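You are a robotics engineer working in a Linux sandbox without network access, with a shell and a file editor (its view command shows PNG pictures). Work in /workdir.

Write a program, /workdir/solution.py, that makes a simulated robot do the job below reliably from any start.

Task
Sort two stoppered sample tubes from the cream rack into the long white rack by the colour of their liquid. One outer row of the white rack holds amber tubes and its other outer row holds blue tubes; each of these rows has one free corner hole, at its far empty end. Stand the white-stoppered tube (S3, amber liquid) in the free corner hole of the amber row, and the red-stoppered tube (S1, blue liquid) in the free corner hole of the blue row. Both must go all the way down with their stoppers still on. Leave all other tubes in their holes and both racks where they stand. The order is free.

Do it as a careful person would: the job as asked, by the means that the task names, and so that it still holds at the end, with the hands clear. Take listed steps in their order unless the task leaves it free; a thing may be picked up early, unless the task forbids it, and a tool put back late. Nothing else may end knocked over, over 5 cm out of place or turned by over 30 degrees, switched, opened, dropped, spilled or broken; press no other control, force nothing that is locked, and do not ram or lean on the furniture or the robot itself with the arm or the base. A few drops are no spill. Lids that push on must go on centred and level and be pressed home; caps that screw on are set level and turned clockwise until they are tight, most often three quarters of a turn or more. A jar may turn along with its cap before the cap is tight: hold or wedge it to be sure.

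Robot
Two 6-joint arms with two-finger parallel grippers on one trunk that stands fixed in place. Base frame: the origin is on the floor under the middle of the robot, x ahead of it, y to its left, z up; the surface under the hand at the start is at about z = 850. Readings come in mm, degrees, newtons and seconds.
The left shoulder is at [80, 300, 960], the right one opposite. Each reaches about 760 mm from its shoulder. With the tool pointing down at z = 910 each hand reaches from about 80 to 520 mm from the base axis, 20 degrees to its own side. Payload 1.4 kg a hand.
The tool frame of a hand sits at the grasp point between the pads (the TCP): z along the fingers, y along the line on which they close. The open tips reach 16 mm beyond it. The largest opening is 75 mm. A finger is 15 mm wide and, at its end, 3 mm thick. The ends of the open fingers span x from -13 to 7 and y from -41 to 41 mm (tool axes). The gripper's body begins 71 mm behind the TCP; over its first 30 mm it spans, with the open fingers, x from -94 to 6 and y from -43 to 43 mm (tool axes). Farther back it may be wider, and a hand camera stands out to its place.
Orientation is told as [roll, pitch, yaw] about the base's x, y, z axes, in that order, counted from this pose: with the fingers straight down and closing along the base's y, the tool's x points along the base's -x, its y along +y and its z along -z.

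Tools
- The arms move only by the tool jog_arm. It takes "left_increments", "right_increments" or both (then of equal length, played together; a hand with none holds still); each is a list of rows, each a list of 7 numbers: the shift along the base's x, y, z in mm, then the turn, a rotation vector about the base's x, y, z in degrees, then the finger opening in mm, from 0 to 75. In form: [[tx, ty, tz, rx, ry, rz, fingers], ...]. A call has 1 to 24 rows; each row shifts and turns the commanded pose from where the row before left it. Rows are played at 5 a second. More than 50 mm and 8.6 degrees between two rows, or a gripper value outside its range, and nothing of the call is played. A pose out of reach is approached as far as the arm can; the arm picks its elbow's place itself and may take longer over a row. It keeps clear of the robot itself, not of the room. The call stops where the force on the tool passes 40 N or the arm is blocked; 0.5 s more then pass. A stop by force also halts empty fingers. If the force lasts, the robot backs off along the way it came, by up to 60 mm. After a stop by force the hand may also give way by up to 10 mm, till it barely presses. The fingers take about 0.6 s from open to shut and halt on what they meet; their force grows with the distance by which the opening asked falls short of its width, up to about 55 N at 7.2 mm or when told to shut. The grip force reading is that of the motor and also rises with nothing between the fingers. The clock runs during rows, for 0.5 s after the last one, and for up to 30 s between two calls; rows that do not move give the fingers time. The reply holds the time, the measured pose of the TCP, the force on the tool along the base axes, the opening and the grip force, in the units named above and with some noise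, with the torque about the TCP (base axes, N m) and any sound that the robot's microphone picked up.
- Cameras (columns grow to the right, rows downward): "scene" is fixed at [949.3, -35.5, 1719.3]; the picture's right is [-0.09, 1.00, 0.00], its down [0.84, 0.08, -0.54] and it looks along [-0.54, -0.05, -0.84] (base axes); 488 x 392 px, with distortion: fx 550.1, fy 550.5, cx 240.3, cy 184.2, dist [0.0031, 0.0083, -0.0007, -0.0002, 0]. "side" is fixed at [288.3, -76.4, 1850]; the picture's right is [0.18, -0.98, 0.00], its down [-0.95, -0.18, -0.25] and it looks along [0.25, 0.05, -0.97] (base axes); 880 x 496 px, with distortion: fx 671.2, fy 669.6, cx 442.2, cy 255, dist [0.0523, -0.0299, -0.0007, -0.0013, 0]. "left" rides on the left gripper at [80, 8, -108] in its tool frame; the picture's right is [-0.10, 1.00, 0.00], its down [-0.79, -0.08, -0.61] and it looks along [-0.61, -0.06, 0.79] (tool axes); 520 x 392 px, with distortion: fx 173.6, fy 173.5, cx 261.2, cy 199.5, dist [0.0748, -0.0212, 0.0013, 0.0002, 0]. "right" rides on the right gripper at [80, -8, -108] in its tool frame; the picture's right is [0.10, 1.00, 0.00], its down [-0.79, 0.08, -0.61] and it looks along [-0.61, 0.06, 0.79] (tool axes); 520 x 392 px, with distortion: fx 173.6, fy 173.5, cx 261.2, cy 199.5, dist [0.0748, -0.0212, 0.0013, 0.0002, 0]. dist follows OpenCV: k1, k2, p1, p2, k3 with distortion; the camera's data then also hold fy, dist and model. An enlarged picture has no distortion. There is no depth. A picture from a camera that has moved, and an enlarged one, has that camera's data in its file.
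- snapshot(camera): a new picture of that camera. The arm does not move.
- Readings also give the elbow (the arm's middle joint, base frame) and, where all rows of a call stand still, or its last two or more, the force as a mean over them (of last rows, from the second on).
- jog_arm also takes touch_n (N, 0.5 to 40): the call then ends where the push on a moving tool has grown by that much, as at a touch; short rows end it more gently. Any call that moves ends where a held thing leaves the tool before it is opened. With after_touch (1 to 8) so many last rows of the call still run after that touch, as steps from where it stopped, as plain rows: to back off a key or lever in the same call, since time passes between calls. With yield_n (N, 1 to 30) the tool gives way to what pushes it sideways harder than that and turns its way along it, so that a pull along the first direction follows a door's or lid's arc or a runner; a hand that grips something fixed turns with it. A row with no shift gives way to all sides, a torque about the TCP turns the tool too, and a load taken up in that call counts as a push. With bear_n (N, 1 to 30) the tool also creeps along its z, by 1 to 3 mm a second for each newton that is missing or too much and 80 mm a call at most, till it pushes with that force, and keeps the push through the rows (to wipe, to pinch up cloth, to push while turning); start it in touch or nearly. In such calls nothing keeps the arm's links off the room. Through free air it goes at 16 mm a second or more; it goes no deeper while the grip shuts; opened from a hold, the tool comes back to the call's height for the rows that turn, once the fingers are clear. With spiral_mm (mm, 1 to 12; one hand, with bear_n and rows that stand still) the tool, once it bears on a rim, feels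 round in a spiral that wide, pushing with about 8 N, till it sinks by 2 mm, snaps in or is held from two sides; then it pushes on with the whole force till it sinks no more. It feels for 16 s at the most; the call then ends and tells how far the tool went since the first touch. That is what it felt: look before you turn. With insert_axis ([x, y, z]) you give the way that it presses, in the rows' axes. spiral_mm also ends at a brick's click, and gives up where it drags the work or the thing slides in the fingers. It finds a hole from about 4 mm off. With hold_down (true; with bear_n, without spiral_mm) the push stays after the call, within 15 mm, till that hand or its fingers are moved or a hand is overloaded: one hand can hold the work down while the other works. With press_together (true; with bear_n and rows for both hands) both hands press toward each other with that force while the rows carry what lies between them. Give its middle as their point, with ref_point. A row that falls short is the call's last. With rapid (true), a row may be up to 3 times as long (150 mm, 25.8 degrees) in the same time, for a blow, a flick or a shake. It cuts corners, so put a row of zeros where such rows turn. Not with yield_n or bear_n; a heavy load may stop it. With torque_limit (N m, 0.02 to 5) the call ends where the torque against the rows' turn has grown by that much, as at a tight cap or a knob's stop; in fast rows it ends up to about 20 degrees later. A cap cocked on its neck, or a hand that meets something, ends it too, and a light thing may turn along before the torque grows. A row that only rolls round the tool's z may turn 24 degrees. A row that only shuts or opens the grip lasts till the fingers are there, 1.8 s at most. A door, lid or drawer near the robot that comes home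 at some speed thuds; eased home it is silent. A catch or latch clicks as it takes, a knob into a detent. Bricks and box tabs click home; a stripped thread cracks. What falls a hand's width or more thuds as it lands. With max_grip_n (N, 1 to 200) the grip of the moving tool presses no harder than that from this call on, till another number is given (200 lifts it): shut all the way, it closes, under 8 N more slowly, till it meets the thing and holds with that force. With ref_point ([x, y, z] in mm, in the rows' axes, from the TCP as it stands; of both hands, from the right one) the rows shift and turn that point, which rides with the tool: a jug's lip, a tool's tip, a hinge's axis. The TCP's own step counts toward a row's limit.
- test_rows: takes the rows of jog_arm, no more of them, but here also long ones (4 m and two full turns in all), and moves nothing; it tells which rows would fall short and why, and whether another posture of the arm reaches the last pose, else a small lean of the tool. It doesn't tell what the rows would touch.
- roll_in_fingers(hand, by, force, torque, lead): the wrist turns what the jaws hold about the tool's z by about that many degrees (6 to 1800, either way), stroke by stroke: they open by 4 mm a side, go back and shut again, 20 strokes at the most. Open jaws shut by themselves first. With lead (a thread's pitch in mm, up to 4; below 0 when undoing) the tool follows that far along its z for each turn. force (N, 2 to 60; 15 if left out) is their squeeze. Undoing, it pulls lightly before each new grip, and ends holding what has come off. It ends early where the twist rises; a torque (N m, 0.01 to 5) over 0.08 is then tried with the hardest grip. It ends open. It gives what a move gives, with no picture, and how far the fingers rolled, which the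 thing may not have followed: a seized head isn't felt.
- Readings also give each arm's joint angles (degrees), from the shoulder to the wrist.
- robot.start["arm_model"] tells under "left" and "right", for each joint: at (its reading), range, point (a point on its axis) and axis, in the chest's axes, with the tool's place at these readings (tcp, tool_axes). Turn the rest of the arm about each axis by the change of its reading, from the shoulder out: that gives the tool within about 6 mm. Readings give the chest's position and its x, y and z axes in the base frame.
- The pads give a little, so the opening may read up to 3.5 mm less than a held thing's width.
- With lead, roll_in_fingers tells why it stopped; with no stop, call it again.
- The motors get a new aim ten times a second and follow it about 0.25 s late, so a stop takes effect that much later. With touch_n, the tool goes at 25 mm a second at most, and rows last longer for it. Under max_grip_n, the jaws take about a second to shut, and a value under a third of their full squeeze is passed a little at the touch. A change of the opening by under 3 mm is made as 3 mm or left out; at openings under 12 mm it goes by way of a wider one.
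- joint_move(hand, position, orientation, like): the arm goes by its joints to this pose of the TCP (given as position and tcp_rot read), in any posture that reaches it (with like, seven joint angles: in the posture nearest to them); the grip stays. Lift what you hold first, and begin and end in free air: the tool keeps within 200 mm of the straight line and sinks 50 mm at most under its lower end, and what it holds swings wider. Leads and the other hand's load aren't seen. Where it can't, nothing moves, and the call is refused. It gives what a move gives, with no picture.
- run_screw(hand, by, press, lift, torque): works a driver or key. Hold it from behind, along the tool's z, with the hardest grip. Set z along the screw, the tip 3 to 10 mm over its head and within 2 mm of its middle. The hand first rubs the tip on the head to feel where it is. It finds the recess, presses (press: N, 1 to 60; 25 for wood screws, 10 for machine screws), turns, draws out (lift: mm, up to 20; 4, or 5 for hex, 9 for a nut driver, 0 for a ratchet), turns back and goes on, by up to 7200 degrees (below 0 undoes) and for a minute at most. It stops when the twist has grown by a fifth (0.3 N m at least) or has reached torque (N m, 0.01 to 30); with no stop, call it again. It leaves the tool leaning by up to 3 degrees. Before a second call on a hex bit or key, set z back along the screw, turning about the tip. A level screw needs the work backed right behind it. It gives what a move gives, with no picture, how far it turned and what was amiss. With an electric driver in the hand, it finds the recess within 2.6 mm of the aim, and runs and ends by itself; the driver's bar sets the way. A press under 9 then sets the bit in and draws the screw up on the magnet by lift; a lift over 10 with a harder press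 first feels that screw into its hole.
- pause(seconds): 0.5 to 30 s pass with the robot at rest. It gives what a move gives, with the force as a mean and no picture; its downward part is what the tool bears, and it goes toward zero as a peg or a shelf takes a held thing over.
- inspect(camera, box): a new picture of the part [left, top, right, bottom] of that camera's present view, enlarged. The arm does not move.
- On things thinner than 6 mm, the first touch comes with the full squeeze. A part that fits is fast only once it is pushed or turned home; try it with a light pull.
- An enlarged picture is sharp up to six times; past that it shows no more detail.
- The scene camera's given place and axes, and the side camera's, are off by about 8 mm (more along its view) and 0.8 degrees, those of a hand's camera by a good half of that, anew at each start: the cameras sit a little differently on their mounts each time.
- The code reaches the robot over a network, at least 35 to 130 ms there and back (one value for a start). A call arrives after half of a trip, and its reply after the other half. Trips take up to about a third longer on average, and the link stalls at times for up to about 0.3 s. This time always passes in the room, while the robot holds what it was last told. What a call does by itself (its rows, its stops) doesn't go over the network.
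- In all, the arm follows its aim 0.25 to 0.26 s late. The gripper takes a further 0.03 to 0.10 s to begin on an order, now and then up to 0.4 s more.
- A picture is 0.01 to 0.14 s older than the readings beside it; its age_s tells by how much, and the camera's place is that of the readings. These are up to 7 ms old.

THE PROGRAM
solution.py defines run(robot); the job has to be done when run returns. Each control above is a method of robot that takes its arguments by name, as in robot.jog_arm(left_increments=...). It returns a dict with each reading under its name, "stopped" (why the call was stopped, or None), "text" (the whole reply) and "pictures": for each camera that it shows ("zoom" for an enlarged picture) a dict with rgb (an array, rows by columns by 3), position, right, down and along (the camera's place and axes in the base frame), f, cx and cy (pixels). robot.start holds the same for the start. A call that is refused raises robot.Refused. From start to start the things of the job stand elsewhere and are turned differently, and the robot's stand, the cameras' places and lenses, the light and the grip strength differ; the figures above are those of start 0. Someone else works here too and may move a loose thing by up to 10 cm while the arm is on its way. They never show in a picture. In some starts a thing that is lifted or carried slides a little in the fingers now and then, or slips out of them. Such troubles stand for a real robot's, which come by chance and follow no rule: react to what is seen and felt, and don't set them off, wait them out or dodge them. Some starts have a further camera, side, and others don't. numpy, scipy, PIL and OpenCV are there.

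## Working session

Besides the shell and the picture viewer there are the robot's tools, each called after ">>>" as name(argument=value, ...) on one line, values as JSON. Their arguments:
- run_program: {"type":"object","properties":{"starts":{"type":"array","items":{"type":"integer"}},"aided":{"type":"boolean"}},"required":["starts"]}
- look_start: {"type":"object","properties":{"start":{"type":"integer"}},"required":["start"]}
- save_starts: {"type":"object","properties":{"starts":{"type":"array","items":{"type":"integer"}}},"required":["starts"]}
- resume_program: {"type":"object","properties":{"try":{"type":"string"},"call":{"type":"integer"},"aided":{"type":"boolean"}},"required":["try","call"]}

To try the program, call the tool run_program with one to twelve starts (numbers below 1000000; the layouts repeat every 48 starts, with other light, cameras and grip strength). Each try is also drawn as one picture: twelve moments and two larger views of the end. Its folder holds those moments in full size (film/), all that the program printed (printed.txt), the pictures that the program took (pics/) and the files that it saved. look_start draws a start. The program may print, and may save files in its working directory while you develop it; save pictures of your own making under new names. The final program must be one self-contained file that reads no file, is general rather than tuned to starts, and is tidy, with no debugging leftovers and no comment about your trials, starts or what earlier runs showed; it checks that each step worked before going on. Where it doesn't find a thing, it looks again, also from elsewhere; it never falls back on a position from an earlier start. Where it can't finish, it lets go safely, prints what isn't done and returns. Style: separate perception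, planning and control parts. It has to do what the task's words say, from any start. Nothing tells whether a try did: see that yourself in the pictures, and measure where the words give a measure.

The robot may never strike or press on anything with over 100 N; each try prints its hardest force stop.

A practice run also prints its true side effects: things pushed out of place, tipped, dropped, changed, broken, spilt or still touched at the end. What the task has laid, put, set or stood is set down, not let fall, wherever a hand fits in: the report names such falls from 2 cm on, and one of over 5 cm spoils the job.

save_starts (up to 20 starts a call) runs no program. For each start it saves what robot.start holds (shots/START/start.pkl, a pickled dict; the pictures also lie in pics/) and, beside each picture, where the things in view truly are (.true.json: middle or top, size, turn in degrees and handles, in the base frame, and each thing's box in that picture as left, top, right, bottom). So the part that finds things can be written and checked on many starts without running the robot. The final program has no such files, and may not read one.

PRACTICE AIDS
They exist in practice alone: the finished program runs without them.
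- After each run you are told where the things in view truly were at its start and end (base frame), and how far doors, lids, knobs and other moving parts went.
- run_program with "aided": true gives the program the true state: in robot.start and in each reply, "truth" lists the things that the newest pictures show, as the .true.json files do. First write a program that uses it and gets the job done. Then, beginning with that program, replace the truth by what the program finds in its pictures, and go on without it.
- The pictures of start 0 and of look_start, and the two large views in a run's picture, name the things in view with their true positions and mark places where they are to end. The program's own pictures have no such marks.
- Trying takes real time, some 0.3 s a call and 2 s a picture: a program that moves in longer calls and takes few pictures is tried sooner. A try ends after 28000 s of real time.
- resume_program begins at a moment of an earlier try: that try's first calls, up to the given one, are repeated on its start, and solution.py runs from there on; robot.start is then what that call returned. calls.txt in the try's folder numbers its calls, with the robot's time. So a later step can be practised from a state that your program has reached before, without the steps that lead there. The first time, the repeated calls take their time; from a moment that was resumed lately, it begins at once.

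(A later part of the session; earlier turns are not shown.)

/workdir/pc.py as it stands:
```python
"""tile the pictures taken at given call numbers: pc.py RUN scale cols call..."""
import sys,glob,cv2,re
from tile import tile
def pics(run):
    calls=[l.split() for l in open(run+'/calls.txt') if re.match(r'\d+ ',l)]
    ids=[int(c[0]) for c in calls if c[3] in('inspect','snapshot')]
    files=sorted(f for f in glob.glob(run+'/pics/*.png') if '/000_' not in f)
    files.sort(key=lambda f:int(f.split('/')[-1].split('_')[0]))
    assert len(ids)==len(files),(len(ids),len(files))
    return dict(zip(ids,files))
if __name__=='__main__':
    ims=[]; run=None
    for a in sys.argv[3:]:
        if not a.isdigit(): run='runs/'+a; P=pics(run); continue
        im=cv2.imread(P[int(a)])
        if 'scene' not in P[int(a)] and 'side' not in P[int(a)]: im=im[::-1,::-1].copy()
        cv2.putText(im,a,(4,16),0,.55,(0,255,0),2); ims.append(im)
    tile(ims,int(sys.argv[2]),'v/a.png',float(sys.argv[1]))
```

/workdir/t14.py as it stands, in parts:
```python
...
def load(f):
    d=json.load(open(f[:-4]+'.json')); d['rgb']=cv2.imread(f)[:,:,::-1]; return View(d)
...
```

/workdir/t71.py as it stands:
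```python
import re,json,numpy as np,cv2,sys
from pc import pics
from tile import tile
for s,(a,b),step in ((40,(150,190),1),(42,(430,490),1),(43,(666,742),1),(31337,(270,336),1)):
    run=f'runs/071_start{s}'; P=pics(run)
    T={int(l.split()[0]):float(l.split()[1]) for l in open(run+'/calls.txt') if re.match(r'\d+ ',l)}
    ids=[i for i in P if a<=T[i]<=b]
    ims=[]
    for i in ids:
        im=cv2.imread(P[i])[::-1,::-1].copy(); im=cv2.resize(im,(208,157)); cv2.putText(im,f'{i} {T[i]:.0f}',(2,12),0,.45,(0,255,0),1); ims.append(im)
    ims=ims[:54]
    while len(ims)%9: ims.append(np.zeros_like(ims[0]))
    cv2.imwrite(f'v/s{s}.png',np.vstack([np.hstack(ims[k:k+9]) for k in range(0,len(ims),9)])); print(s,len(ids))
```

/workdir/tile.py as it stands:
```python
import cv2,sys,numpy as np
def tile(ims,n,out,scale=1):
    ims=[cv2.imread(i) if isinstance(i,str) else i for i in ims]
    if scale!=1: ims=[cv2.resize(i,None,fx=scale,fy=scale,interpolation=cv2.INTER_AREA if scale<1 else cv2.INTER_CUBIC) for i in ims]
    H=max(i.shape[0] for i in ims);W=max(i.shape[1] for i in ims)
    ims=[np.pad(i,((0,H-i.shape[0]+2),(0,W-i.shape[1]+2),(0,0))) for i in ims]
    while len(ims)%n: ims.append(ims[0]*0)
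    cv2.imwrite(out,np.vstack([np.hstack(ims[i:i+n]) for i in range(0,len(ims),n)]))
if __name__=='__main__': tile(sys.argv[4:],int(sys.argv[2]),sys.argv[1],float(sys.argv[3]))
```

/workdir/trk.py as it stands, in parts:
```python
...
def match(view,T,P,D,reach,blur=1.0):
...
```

View /workdir/v/a.png

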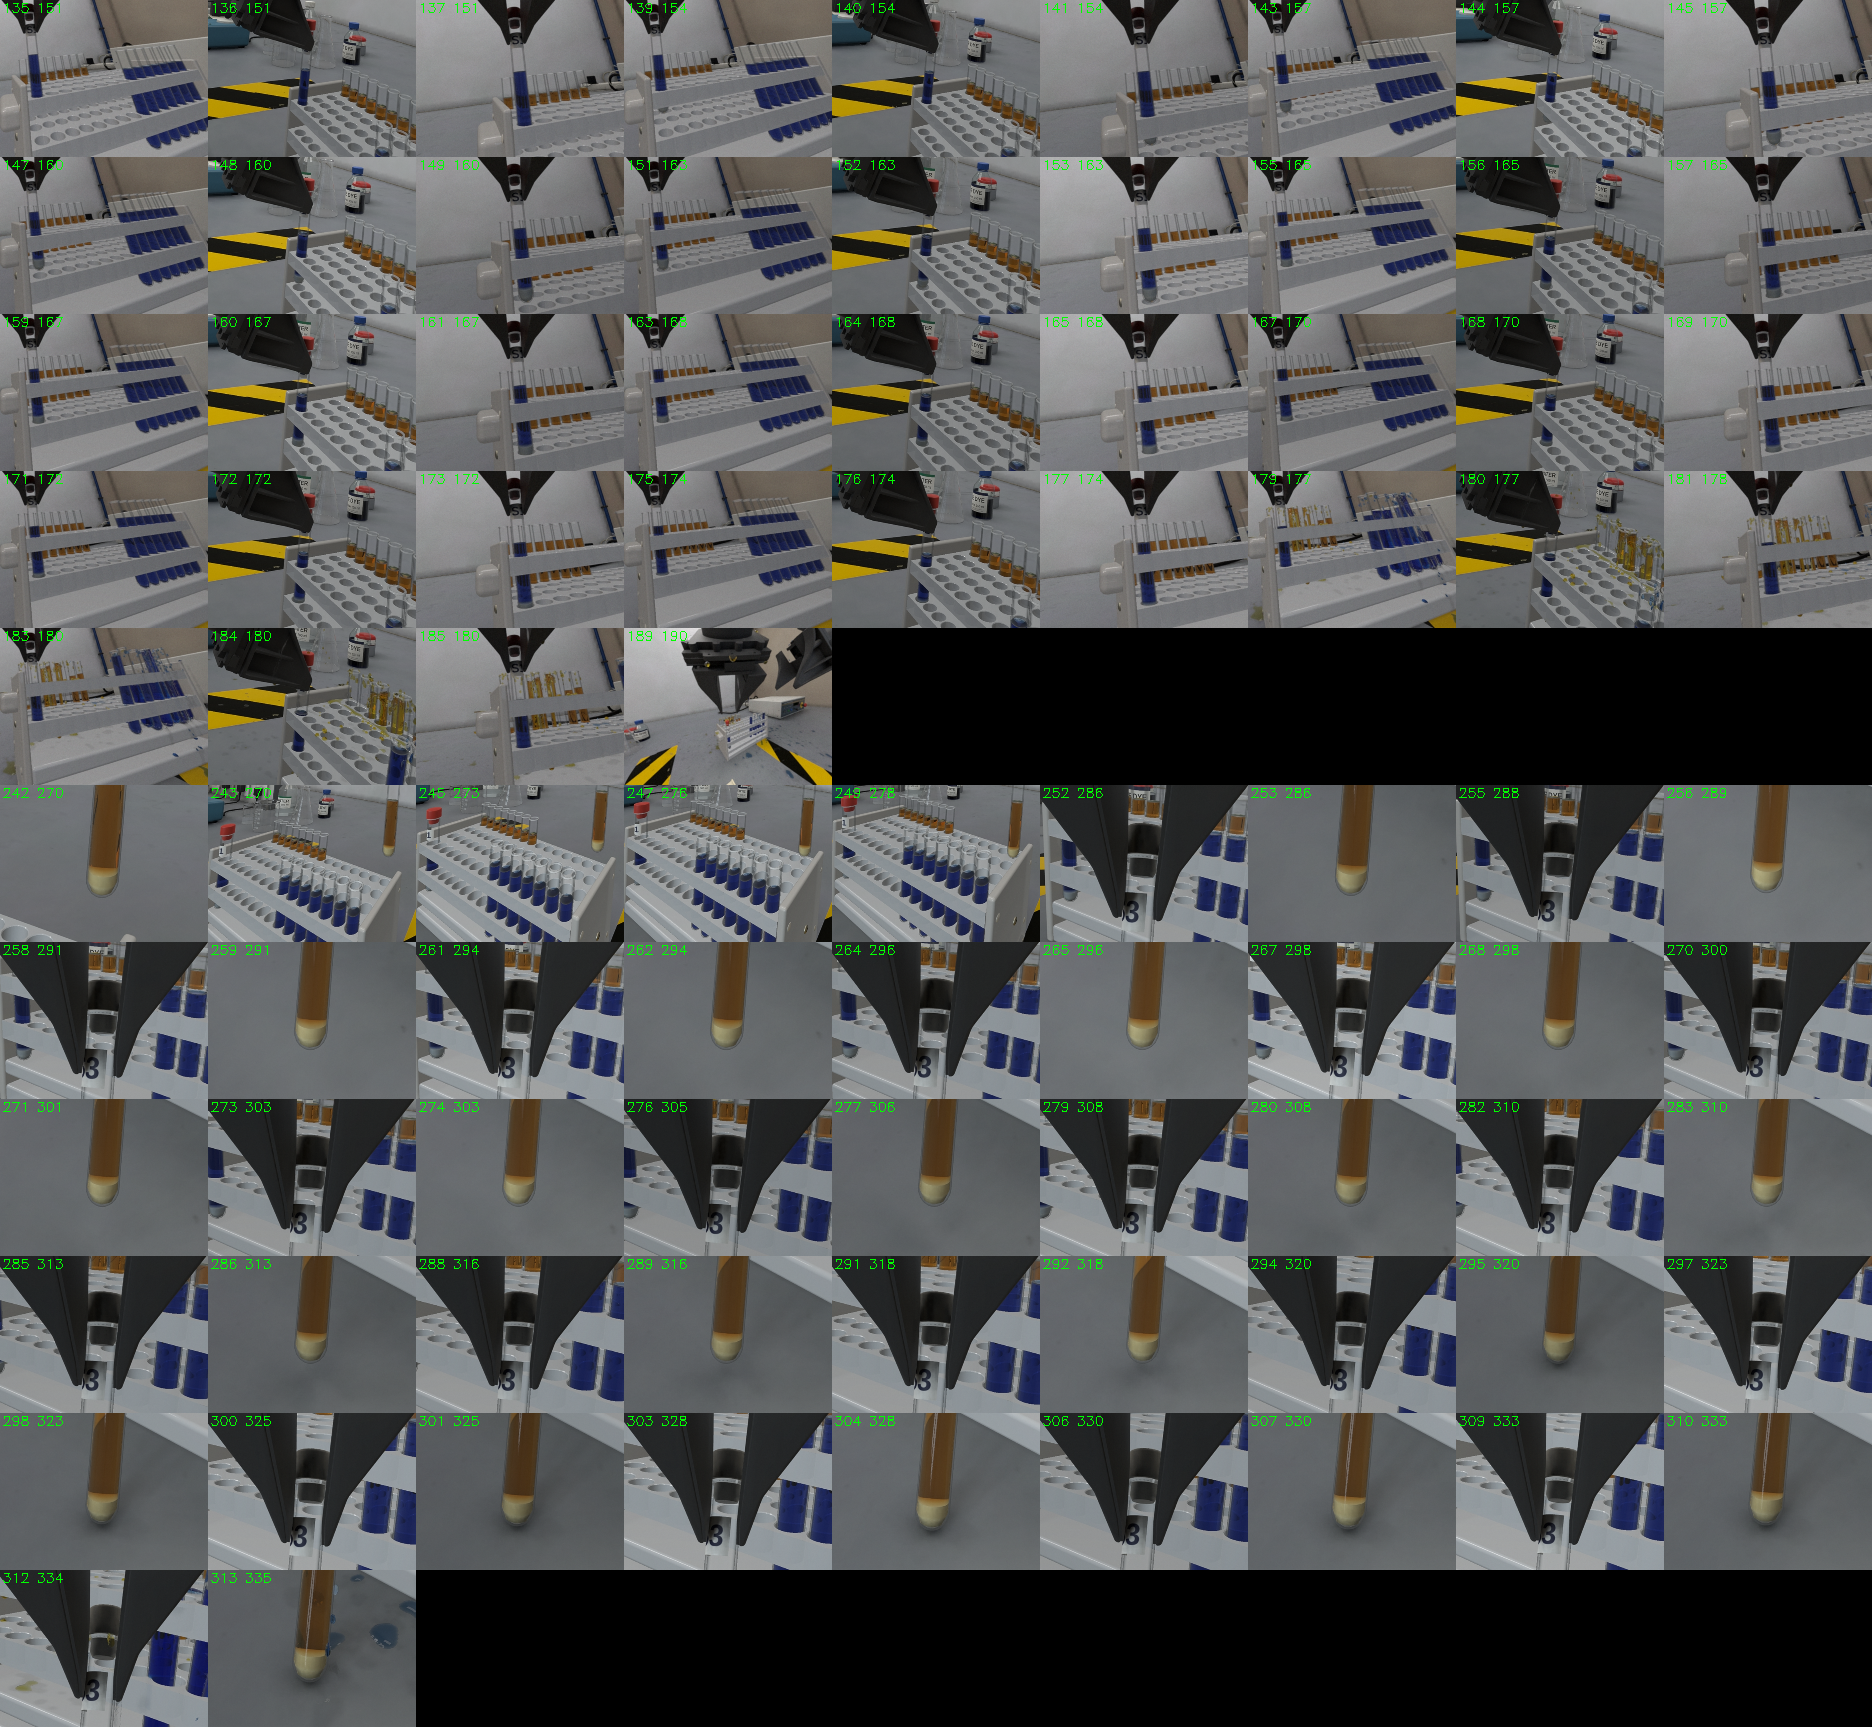

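View /workdir/v/b.png

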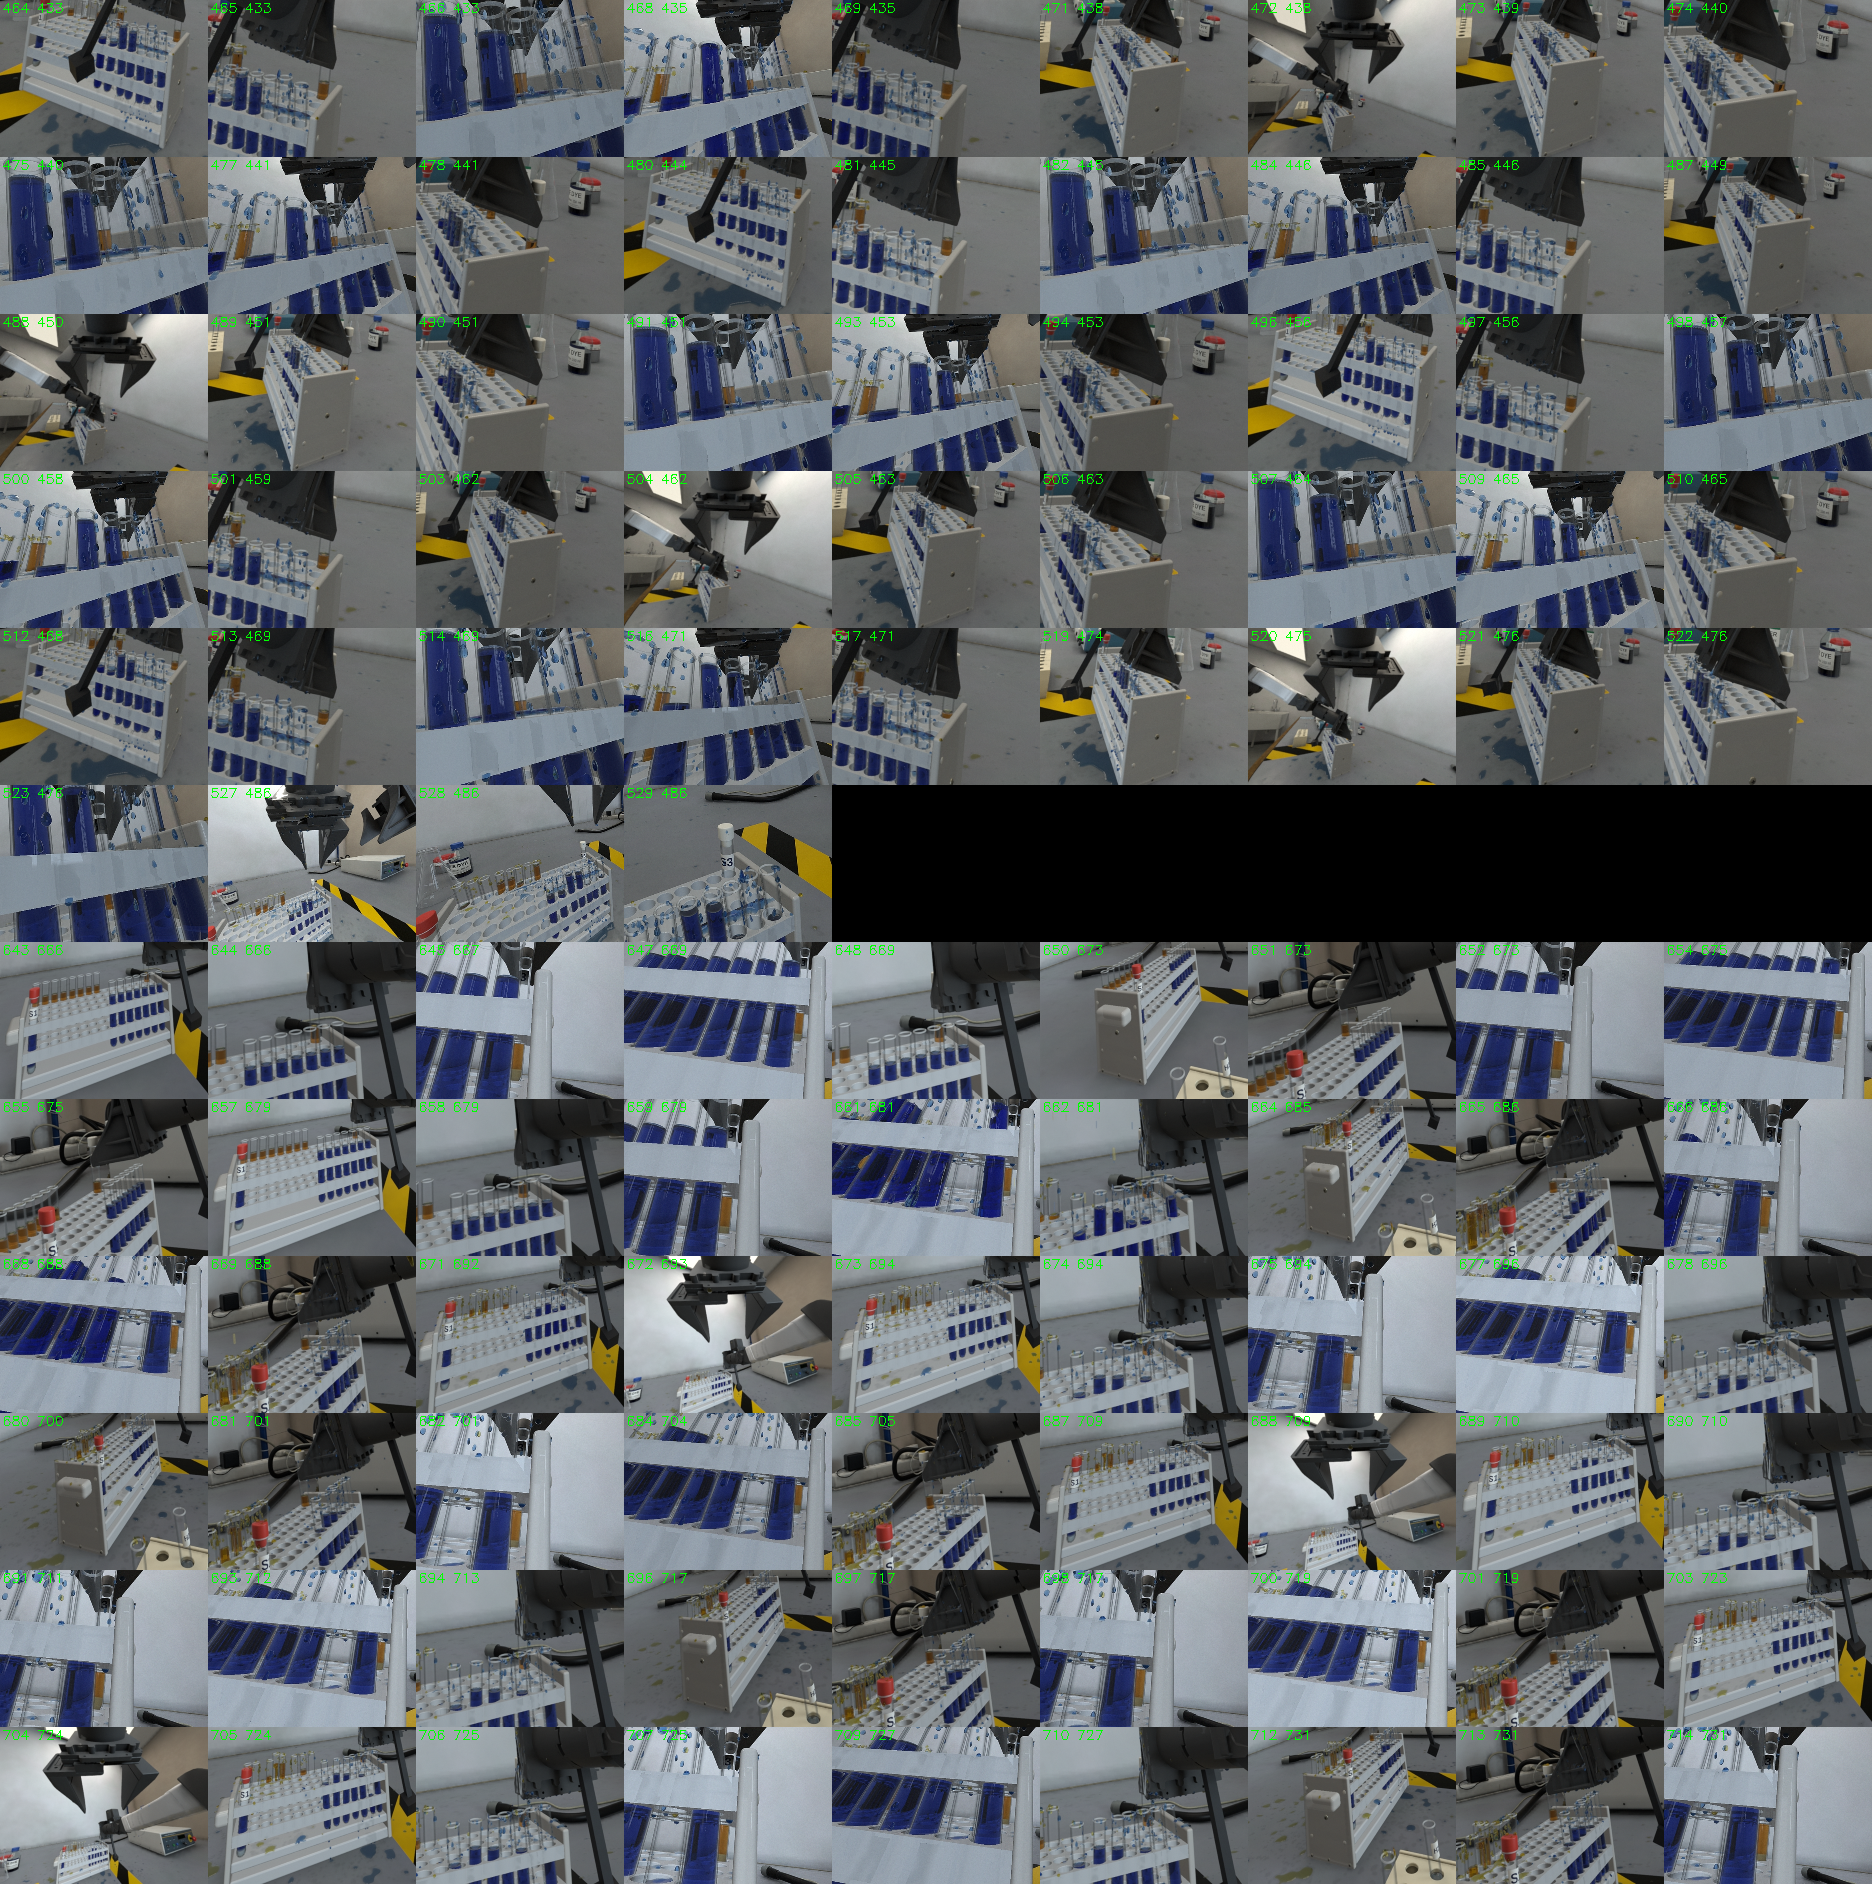

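```bash
cd /workdir; cat > t72.py <<'E'
import re,json,numpy as np,cv2,sys
from pc import pics
np.set_printoptions(precision=1,suppress=True)
for s,(a,b) in ((40,(148,181)),(42,(385,440)),(43,(610,700))):
    run=f'runs/071_start{s}'; P=pics(run)
    T={int(l.split()[0]):float(l.split()[1]) for l in open(run+'/calls.txt') if re.match(r'\d+ ',l)}
    L=[(i,json.load(open(P[i][:-4]+'.json'))) for i in P if a<=T[i]<=b]
    zmin=min(j['position'][2] for _,j in L); last=None; o=[]
    for i,j in L:
        p=np.array(j['position'])
        if p[2]<zmin+45:
            # tool point from the camera's axes
            R=np.c_[j['right'],j['down'],j['along']]
            if last is None or np.abs(p-last).max()>0.15: o.append(f'{i}({T[i]:.0f}s) {p-(last if last is not None else p)} z{p[2]:.1f}')
            last=p
    print(s,' | '.join(o))
E
python3 t72.py; sed -i 's/for s,(a,b),step in .*/for s,(a,b),step in ((42,(392,433),1),):/' t71.py; python3 t71.py
python3 - <<'E'
import glob,re
# earlier logged runs: how steps at the guide plate went
import collections
n=0;c=collections.Counter()
for f in sorted(glob.glob('/workdir/runs/06[0-9]_*/log.txt')):
    L=[l for l in open(f) if re.match(r'\[\d+\] M ',l)]
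    seq=[]
    for l in L:
        m=re.match(r'\[\d+\] M (\S+) (\S) dz (\S+) z (\S+)',l); r,g,dz,z=float(m[1]),m[2],float(m[3]),float(m[4])
        if -43<z<-35 and (r>4 or (r<-1.5 and dz>-0.8)): seq.append(f'{r:.0f}/{dz:.1f}@{z:.0f}')
    n+=1
    if seq: print(f.split('/')[-2][:16],' '.join(seq)[:150])
print(n)
E
```

```text
40 131(148s) [0. 0. 0.] z990.9 | 135(151s) [ 0.3  0.6 -6.5] z984.3 | 139(154s) [ 0.  -1.  -5.9] z978.4 | 141(154s) [-0.1  0.4 -0.1] z978.3 | 143(157s) [-0.1  0.7 -5.3] z973.0 | 147(160s) [ 0.   0.7 -5. ] z967.9 | 151(163s) [ 0.2 -0.1 -5.1] z962.8 | 155(165s) [-0.1 -0.1 -3.4] z959.4 | 159(167s) [0.2 0.2 0. ] z959.4 | 163(168s) [-0.3 -0.2 -0.6] z958.8 | 167(170s) [ 1.1 -0.3 -1.7] z957.1 | 169(170s) [-0.1 -0.3  0.2] z957.3 | 171(172s) [ 0.2  0.  -1.1] z956.2 | 175(174s) [ 0.2  0.3 -2.3] z953.9 | 177(174s) [-0.3 -0.5  0.1] z954.0 | 179(177s) [-0.2  0.1 -5.8] z948.2 | 183(180s) [ 0.1  0.  -1.9] z946.3
42 410(388s) [0. 0. 0.] z973.0 | 412(391s) [ 0.   0.  -6.6] z966.4 | 417(395s) [ 0.   0.  -0.4] z966.0 | 419(397s) [ 0.3 -0.2 -2. ] z964.0 | 424(400s) [-0.1  0.1 -0.3] z963.7 | 426(402s) [-0.2 -0.3 -2.1] z961.6 | 431(405s) [ 0.   0.  -0.3] z961.3 | 433(407s) [ 0.2  0.8 -2.4] z958.9 | 438(411s) [-0.1  0.1 -0.4] z958.5 | 440(412s) [ 0.4 -0.7 -0.3] z958.2 | 447(418s) [ 0.2  0.3 -0.1] z958.0 | 454(423s) [ 0.2 -0.9 -0.3] z957.6 | 459(426s) [ 0.2  0.  -0.1] z957.5 | 461(430s) [0.1 0.5 3.6] z961.1 | 466(433s) [0.2 0.2 0.3] z961.4 | 468(435s) [-0.9  0.3  0.2] z961.6 | 475(440s) [0.2 0.  0.6] z962.2
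43 589(611s) [0. 0. 0.] z969.2 | 591(614s) [-2.4  0.2  0.4] z969.6 | 596(619s) [-0.4  0.1 -0.4] z969.2 | 598(621s) [-1.4 -0.4 -3.1] z966.1 | 603(626s) [-0.1  0.  -0.2] z965.9 | 605(628s) [ 0.9 -0.4 -3.7] z962.2 | 610(633s) [ 0.1  0.  -0.8] z961.4 | 612(636s) [-0.2  0.3 -4.9] z956.5 | 619(642s) [ 1.   0.1 -3.4] z953.0 | 624(647s) [-0.1  0.1 -0.5] z952.5 | 626(649s) [ 0.4  0.  -3.8] z948.7 | 631(654s) [ 0.1 -0.1 -0.5] z948.2 | 633(656s) [ 0.1 -0.1 -4.3] z943.9 | 638(660s) [-0.1  0.  -0.4] z943.5 | 640(662s) [-0.2  0.1 -1.7] z941.8 | 645(667s) [-0.1  0.  -0.5] z941.3 | 647(669s) [ 0.5  0.  -1.1] z940.2 | 652(673s) [-0.1  0.  -0.4] z939.8 | 654(675s) [ 0.2  0.1 -1.1] z938.7 | 659(679s) [ 0.2  0.  -0.2] z938.5 | 661(681s) [ 0.6 -0.2 -0.6] z937.9 | 666(686s) [ 0.1  0.  -0.2] z937.7 | 668(688s) [ 0.5  0.3 -1.2] z936.5 | 677(696s) [ 0.1 -0.2 -0.1] z936.3
42 37
061_start20 -2/-0.7@-40
061_start5 -2/-0.2@-40
064_start149 -2/-0.7@-38
064_start196827 -2/0.6@-36
064_start30757 -2/-0.1@-40
066_start12 -2/0.7@-40 -2/-0.6@-38 -2/-0.5@-40
066_start3 -2/0.3@-37
066_start33 -2/-0.5@-40
069_start4820 -2/-0.1@-40 -2/-0.1@-40 -2/-0.2@-40 10/2.2@-38 -2/-0.6@-39
069_start4829 -2/0.2@-36 -6/-0.5@-42
48
```

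View /workdir/v/s42.png

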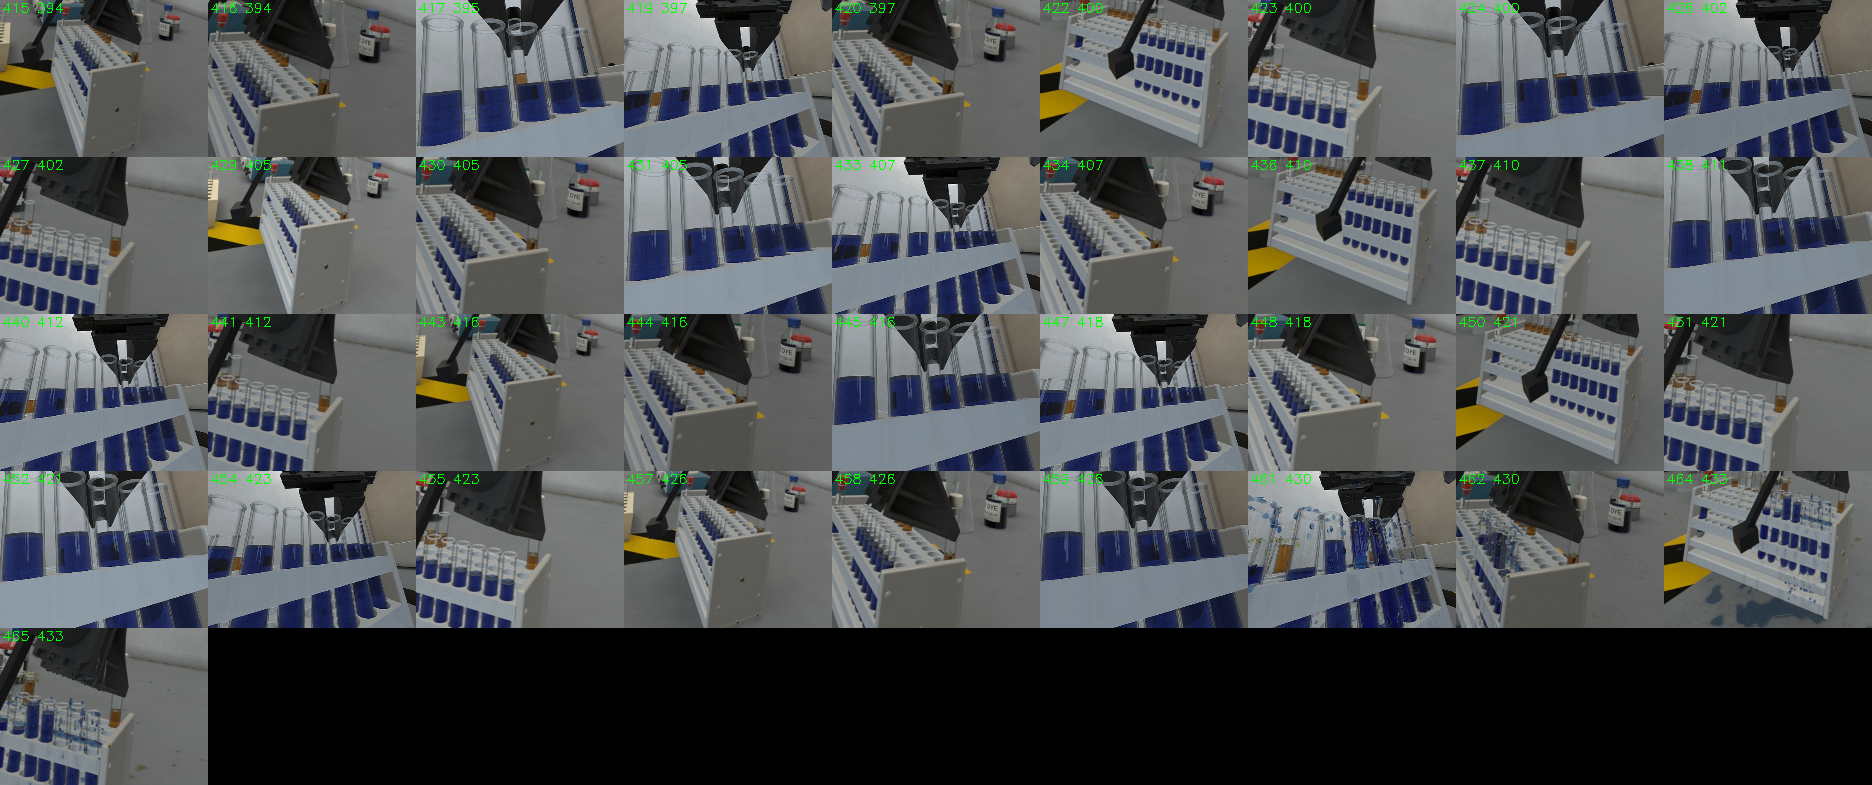

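```bash
cd /workdir; cat src/h_skills.py; sed -n 1,60p src/d_kinematics.py
```

```text
def take(hand, goal, look, pivots=0):
    """Comes down on a tube and closes lightly on its glass.

    Goal gives the tool's pose at a height over the grip, by what the last look showed.
    """
    def settle(height, sideways, upward, gain):
        for _ in range(8):
            error = difference(goal(height), hand.tool())[:3]
            if np.hypot(*error[:2]) < sideways and abs(error[2]) < upward:
                return
            hand.ease(gain * error, pace=4.0)
            look()
        if np.linalg.norm(error) > 2 * np.hypot(sideways, upward):
            raise Trouble("the hand doesn't come to rest at the tube")

    look()
    hand.approach(goal(52))
    look()
    settle(48, 3.0, 8.0, 0.9)
    hand.opening = PICK_OPENING
    for height in (32, 16, 6):
        hand.approach(goal(height))
        look()
    lower = 0.0
    for attempt, (least, most) in enumerate(SQUEEZES, 1):
        settle(-lower, 1.4, 1.8, 0.75)
        hand.grip()
        if GLASS_WIDTHS[0] < hand.width < GLASS_WIDTHS[1] and least < hand.squeeze - PIVOT_LOSS * pivots < most:
            return
        if hand.width > GLASS_WIDTHS[1] and hand.squeeze > SQUEEZES[-1][0]:    # the pads are on the stopper
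            lower = 4.0
        hand.set_opening(PICK_OPENING - 1.2 * attempt % 3)      # how hard the jaws land depends on where they start
        look()
    raise Trouble("the fingers don't close lightly on the glass")


def pick(plan, slot, colour):
    """Takes a tube in its hole by the glass, just under the stopper."""
    def goal(height):
        bottom = slot_point(hand.places, slot, slot.rack.seat + height)
        return grip_pose(hand.chain, bottom, stance.pitch, stance.aside)

    hand, stance = plan.hand, plan.stance
    hand.opening = WIDE_OPENING
    hand.go(hand.as_read(dipped(goal(72), stance.pitch - 66)))
    take(hand, goal, lambda: hand.locate(slot.rack), plan.pivots)
    hand.track(slot.rack)
    hand.colour = colour
    hand.held = inverse(hand.tool()) @ frame(None, slot_point(hand.places, slot, slot.rack.seat))


def pinch_up(pinch, tube, colour):
    """Lifts a tube that lies on the table."""
    def goal(height):
        return hand.chain.raised(tube @ pinch.grip, height)

    def look():
        nonlocal tube, seen_from
        doubt = 1.5 + 0.06 * np.linalg.norm(difference(hand.pose, seen_from) * np.repeat([1, 150], 3))
        tube, seen_from = hand.locate_lying(tube, colour, min(doubt, 12.0)), hand.pose

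    hand, seen_from = pinch.hand, np.eye(4)
    hand.opening = WIDE_OPENING
    hand.travel(goal(120))
    look()
    hand.go(hand.as_read(goal(75)))
    take(hand, goal, look)
    hand.colour, hand.held = colour, inverse(hand.tool()) @ tube
    hand.rise(100.0)
    above = np.r_[hand.pose[:2, 3], TRAVEL_Z]
    hand.travel(frame(tool_rotation(50, hand.chain.bearing(above)), above))     # from here the wrist turns either way


def beyond(error, slack):
    """What is left of an error that is worth correcting."""
    return error * np.clip(np.linalg.norm(error) / slack - 0.5, 0, 1)


class Pilot:
    """Steers a held tube along the axis of a slot, in small steps and by sight.

    In a hole the tube gives way by pivoting in the fingers, so it is steered as it would lie if it were free.
    """

    def __init__(self, hand, slot, watcher=None):
        self.hand, self.slot, self.rack, self.watcher = hand, slot, slot.rack, watcher
        self.free_axis = hand.held[:3, 2]
        self.misses = 0

    def height(self):
        """Of the tube's bottom over the table."""
        return self.hand.tube_in(self.rack)[2, 3]

    def lowest(self):
        """The least height at which the hand still fits in."""
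        return self.rack.seat + release_height(self.hand, self.slot, self.hand.tool(), self.hand.held, -4.0)

    def stride(self):
        """The longest step down; a stretched arm overshoots a long one."""
        return 6.0 if self.hand.chain.spare_reach(self.hand.pose) > 25 else 3.5

    def misalignment(self):
        """The tube's point at the rack's plates (on the tool), its offset from the hole's axis, and the lean."""
        hand, rack = self.hand, self.rack
        plate = rack.top if self.height() > rack.guide + 12 else rack.guide
        point = apply(hand.held, PAD_LEVEL * UP) + (max(plate - self.height(), LEDGE) - PAD_LEVEL) * self.free_axis
        tool = hand.tool_in(rack)
        return point, apply(tool, point)[:2] - self.slot.hole, np.cross(UP, tool[:3, :3] @ self.free_axis)

    def observe(self):
        if not self.hand.holding():
            raise Trouble("the tube has left the fingers")
        sees_rack = self.hand.track(self.rack, FAIR_FIT if self.watcher else WEAK_FIT)
        if self.watcher:
            measure = self.hand.cross_check if sees_rack else self.hand.triangulate
            self.misses = 0 if measure(self.watcher) else self.misses + 1
            if self.misses > 2 or (self.misses and self.height() > self.rack.top - LEDGE - 2):
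                raise Trouble("the tube isn't made out at its hole")
        if self.height() > self.rack.top:
            self.free_axis = self.hand.held[:3, 2]

    def step(self, rise, aim=(0, 0), gain=1.0, pace=CREEP_PACE):
        """One slow step along the axis, which also takes out a part of the misalignment."""
        point, offset, lean = self.misalignment()
        to_base = self.hand.places[self.rack][:3, :3]
        error, across = to_base @ np.r_[gain * beyond(aim - offset, 0.4), 0], self.hand.tool()[:3, 1]
        shift = 0.7 * error - 0.22 * (error @ across) * across + rise * to_base[:, 2]   # the wrist tends to overshoot
        spin = -0.5 * gain * to_base @ beyond(lean, 0.005)
        self.hand.ease(shift, spin, apply(self.hand.tool(), point), pace, np.linalg.norm(offset) < 4, LEAST_SPARE)
        self.observe()

    def draw_out(self, step, pace=CREEP_PACE):
        """Eases the tube up till it is clear of the hole."""
        for _ in range(30):
            if self.height() > self.rack.top + 4:
                return
            self.step(step, pace=pace)
        raise Trouble("the tube doesn't come out of its hole")

    def hover(self):
        """Eases the tube down to the hole's mouth."""
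        self.observe()
        for _ in range(20):
            gap, off = self.height() - self.rack.top, np.linalg.norm(self.misalignment()[1])
            if gap < 3.5 and off < 1.5:
                return
            self.step(-0.3 * (gap - 6) if gap < 10 and off > 1.5 else -min(0.4 * gap + 0.5, self.stride()))
        raise Trouble("the tube doesn't come to rest over its hole")

    def descend(self, centre, level, plate=-np.inf):
        """Eases the tube down to a level, or as far as the hand fits, its ledge past a plate; False if it sticks."""
        lag = waited = catches = 0      # how far the command has gone on without the tube; steps spent on centring it
        for _ in range(45):
            height, offset = self.height(), self.misalignment()[1]
            gap, end = height + LEDGE - plate, max(level, self.lowest())
            if height < end + 2.0:
                return True
            if lag > (5.5 if gap < 1.5 else 9):
                if gap > 1.5 or catches == 6:
                    break
                centre.note(offset, WALL_PLAY, BOTTOM_PLAY)
                rise, waited, catches = lag + 3.0, 0, catches + 1
            elif -0.5 < gap < 4 and lag < 1.5 and waited < 2 and np.linalg.norm(centre.aim() - offset) > 0.7:
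                rise, waited = 0.0, waited + 1
            else:
                rise = -min(np.clip(gap / 2.2, 2.2, self.stride()), 0.6 * (height - end) + 0.8)
            self.step(rise, centre.aim(), gain=float(lag < 1.5))
            lag = 0 if height - self.height() > 0.8 or rise > 0 else lag - rise
        return False

    def insert(self):
        """Eases the tube from the hole's mouth through both plates; False if it sticks on the way."""
        centre = HoleCentre()
        for plate in (self.rack.top, self.rack.guide):
            if not self.descend(centre, plate - LEDGE - 3.8, plate):
                return False
            centre = HoleCentre(centre.aim())
        with contextlib.suppress(Trouble):      # from here on the plates guide it to its seat
            self.descend(centre, self.rack.seat + LEAST_DROP)
        return True

    def caught(self):
        """Whether the tube, which has been let go, is seen to stand on the rim of the guide plate's hole."""
        self.watcher.go_to(inner=False)
        sight = self.watcher.sight(slot_ends(self.slot))
        tube = find_standing(sight, *self.slot, self.hand.colour, self.hand.cover(self.rack))
        return tube is not None and tube[2, 3] > (self.rack.seat + self.rack.guide) / 2

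    def let_go(self):
        """Opens the fingers. A tube that then catches on the guide plate is taken again and set straight."""
        hand, ledge = self.hand, self.rack.guide - LEDGE
        hand.set_opening(RELEASE_OPENING)
        for _ in range(4):
            if self.height() < ledge - 3.5 or not self.caught():
                break
            with contextlib.suppress(Trouble):
                hand.grip()
                hand.held = hand.held @ frame(None, (ledge - self.height()) * UP)
                hand.triangulate(self.watcher, 4.0)
                self.observe()
                self.free_axis = hand.held[:3, 2]
                for _ in range(3):
                    self.step(0.0)
            hand.set_opening(RELEASE_OPENING)
        hand.colour = hand.held = None


def swing(hand, rack, pitch):
    """Pivots the held tube between the pads, by easing its bottom onto the table, to stand upright at this pitch."""
    hand.travel(plan_table_spot(hand, rack))
    for _ in range(30):
        left = pitch - pitch_of(hand.held)
        if left < 1.0 or hand.pose[2, 3] < hand.places[rack][2, 3] + 20:
            break
        across = hand.tool()[:3, :3] @ unit(np.cross((0, 1, 0), hand.held[:3, 2]))
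        hand.ease(min(1.3 * left, 6.0) * across, pace=1.5)
        hand.measure_tube()
    hand.rise(20.0)
    hand.measure_tube()


def align(hand, watcher, aside):
    """Brings the held tube upright over a hole, by way of a pose from which the camera sees more of the rack."""
    def goal(height):
        return carry_pose(hand.chain, slot_point(hand.places, slot, slot.rack.top + height), hand.held, aside)

    def find_hole(height, **demands):
        try:
            hand.locate(slot.rack, **demands)
        except Trouble:     # the rack lies under the camera's view, or shows too faintly
            if not hand.triangulate(watcher, height / 8):
                raise

    slot = watcher.slot
    hand.go(hand.as_read(dipped(goal(62), max(pitch_of(hand.held) - 62, 12), 55.0)))
    hand.measure_tube()
    find_hole(62)
    for height in (50, 36, 24):
        hand.approach(goal(height))
        find_hole(height, least=GOOD_FIT, within=12.0)


def stand(hand, watcher):
    """Lowers the held tube into the hole under it, lets go and backs away."""
    pilot = Pilot(hand, watcher.slot, watcher)
    for _ in range(3):
        pilot.hover()
        if pilot.insert():
            break
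        pilot.draw_out(6.0)
        pilot.step(12.0, pace=3.0)
    else:
        raise Trouble("the tube sticks in its hole")
    pilot.let_go()
    hand.rise(45.0)
    watcher.go_to(inner=False)


def lift_out(hand, other, slot):
    """Draws a tube out of its hole. If it slides out to the fingertips meanwhile, it is put back to be taken afresh."""
    taken = hand.held
    Pilot(hand, slot).draw_out(11.0, pace=2.5)
    hand.measure_tube(afresh=True)
    if apply(inverse(hand.held) @ taken, PAD_LEVEL * UP)[2] > PAD_LEVEL + MOST_SLIDE:
        stand(hand, Watcher(other, hand, slot))
        raise Trouble("the tube has slid in the fingers and is put back")
    Pilot(hand, slot).draw_out(11.0, pace=2.5)


def place(hand, other, slot):
    """Carries the held tube to a slot and stands it there, with the other hand watching."""
    if pitch_of(hand.held) < 0 or inverse(hand.held)[2, 3] < 0.6 * TUBE_LENGTH:
        raise Trouble("the tube isn't held upright by its upper end")
    hand.look_at(slot)
    hand.measure_tube(afresh=True)
    watcher = Watcher(other, hand, slot)
    stance = plan_placing(hand, slot)
    for _ in range(3):
        if stance.pitch > pitch_of(hand.held) + 3:
            watcher.go_to(inner=False)
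            swing(hand, slot.rack, stance.pitch)
            hand.look_at(slot)
        align(hand, watcher, stance.aside)
        better = plan_placing(hand, slot)       # only here does it show how far the arm truly reaches
        if better.pitch < pitch_of(hand.held) + 3:
            break
        stance = better
    else:
        raise Trouble(f"the {hand.side} hand doesn't reach the hole")
    stand(hand, watcher)


def lay_down(hand, pose):
    """Lowers the held tube from a pose over the table till the fingers touch it; one held aslant pivots as it lands."""
    hand.travel(pose)
    for _ in range(30):
        height = hand.pose[2, 3]
        hand.ease(-5.0 * UP, pace=1.5)
        if height - hand.pose[2, 3] < 1.5 and height < TABLE_Z + 40:
            break
    else:
        raise Trouble("the fingers don't come down to the table")
    hand.set_opening(RELEASE_OPENING)
    hand.robot.pause(seconds=2.0)       # the tube comes to rest between the fingers
    hand.colour = hand.held = None
    hand.rise(60.0)


# ----------------------------------------------------------------------------- planning

STRAIGHTEST_ELBOW = np.radians(20.0)
LEAN_PER_HEIGHT = np.radians(0.17)
LEAST_SPARE = 3.0       # with less reach to spare, an arm sways and can't be steered finely
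GRIP_POINT = np.array([FINGER_EDGE, 0.0, 13.5])     # where a held tube crosses the fingers' lower edge
PAD_LEVEL = 80.0        # about where the pads hold a tube, over its bottom
WIDE_OPENING, PICK_OPENING, RELEASE_OPENING = 44.0, 29.0, 26.0
LEAST_DROP = 12.0       # a tube is let go this near its seat, since pressing it on there would shake the rack
MOST_DROP = 45.0        # where the hand doesn't fit in farther, a tube slides the rest of the way down
NEAREST_SPOT = 430.0    # the least x at which a tube is set on the table, well back from its edge
TRAVEL_Z = TABLE_Z + 265.0      # a hand at this height carries a tube over everything in the racks


class Chain:
    """Kinematics of one arm, from the model that the robot gives."""

    def __init__(self, start, hand):
        model = start["arm_model"][hand]
        chest = frame(np.array(start["chest axes"]).T, start["chest position"])
        self.used = [i for i, (low, high) in enumerate(model["range"]) if high > low]
        self.home = np.radians(model["at"])[self.used]
        self.limits = np.radians(model["range"])[self.used]
        self.points = apply(chest, model["point"])[self.used]
        self.axes = unit(np.array(model["axis"])[self.used] @ chest[:3, :3].T)
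        self.tool = chest @ frame(np.array(model["tool_axes"]).T, model["tcp"])
        self.base = self.points[0] * (1, 1, 0)
        shoulder, elbow, wrist, _, hand_joint = self.points[1:]
        hub = hand_joint + self.axes[5] * ((self.points[4] - hand_joint) @ self.axes[5])
        self.hub = apply(inverse(self.tool), hub)       # where the last two axes meet
        self.link = np.linalg.norm(hub - wrist)
        self.span = np.linalg.norm(elbow - shoulder) + np.linalg.norm(wrist - elbow) - 3.5

    def forward(self, joints):
        """The tool's pose, the Jacobian, and a point on each joint's axis."""
        pose, points, axes = np.eye(4), np.empty((6, 3)), np.empty((6, 3))
        for i, angle in enumerate(joints - self.home):
            points[i], axes[i] = apply(pose, self.points[i]), pose[:3, :3] @ self.axes[i]
            pose = pose @ nudge(np.r_[0, 0, 0, self.axes[i] * angle], self.points[i])
        pose = pose @ self.tool
        return pose, np.r_[np.cross(axes, pose[:3, 3] - points).T, axes.T], points

    def pose(self, joints):
        return self.forward(joints)[0]

    def solve(self, pose, joints, by_wrist=False):
        """Joint angles for a pose, from a first guess, and how far (mm) they fall short of it.

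        By the wrist, the first joint stays as it is and the tool turns about the vertical instead.
        """
        weights = np.array([1.0, 1.0, 1.0, 200.0, 200.0, 0.0 if by_wrist else 200.0])
        low, high = self.limits.T + [[0.03], [-0.03]]
        low[2] = STRAIGHTEST_ELBOW
        for _ in range(40):
            reached, jacobian, _ = self.forward(joints)
            error = difference(pose, reached) * weights
            if np.abs(error).max() < 0.02:
                break
```

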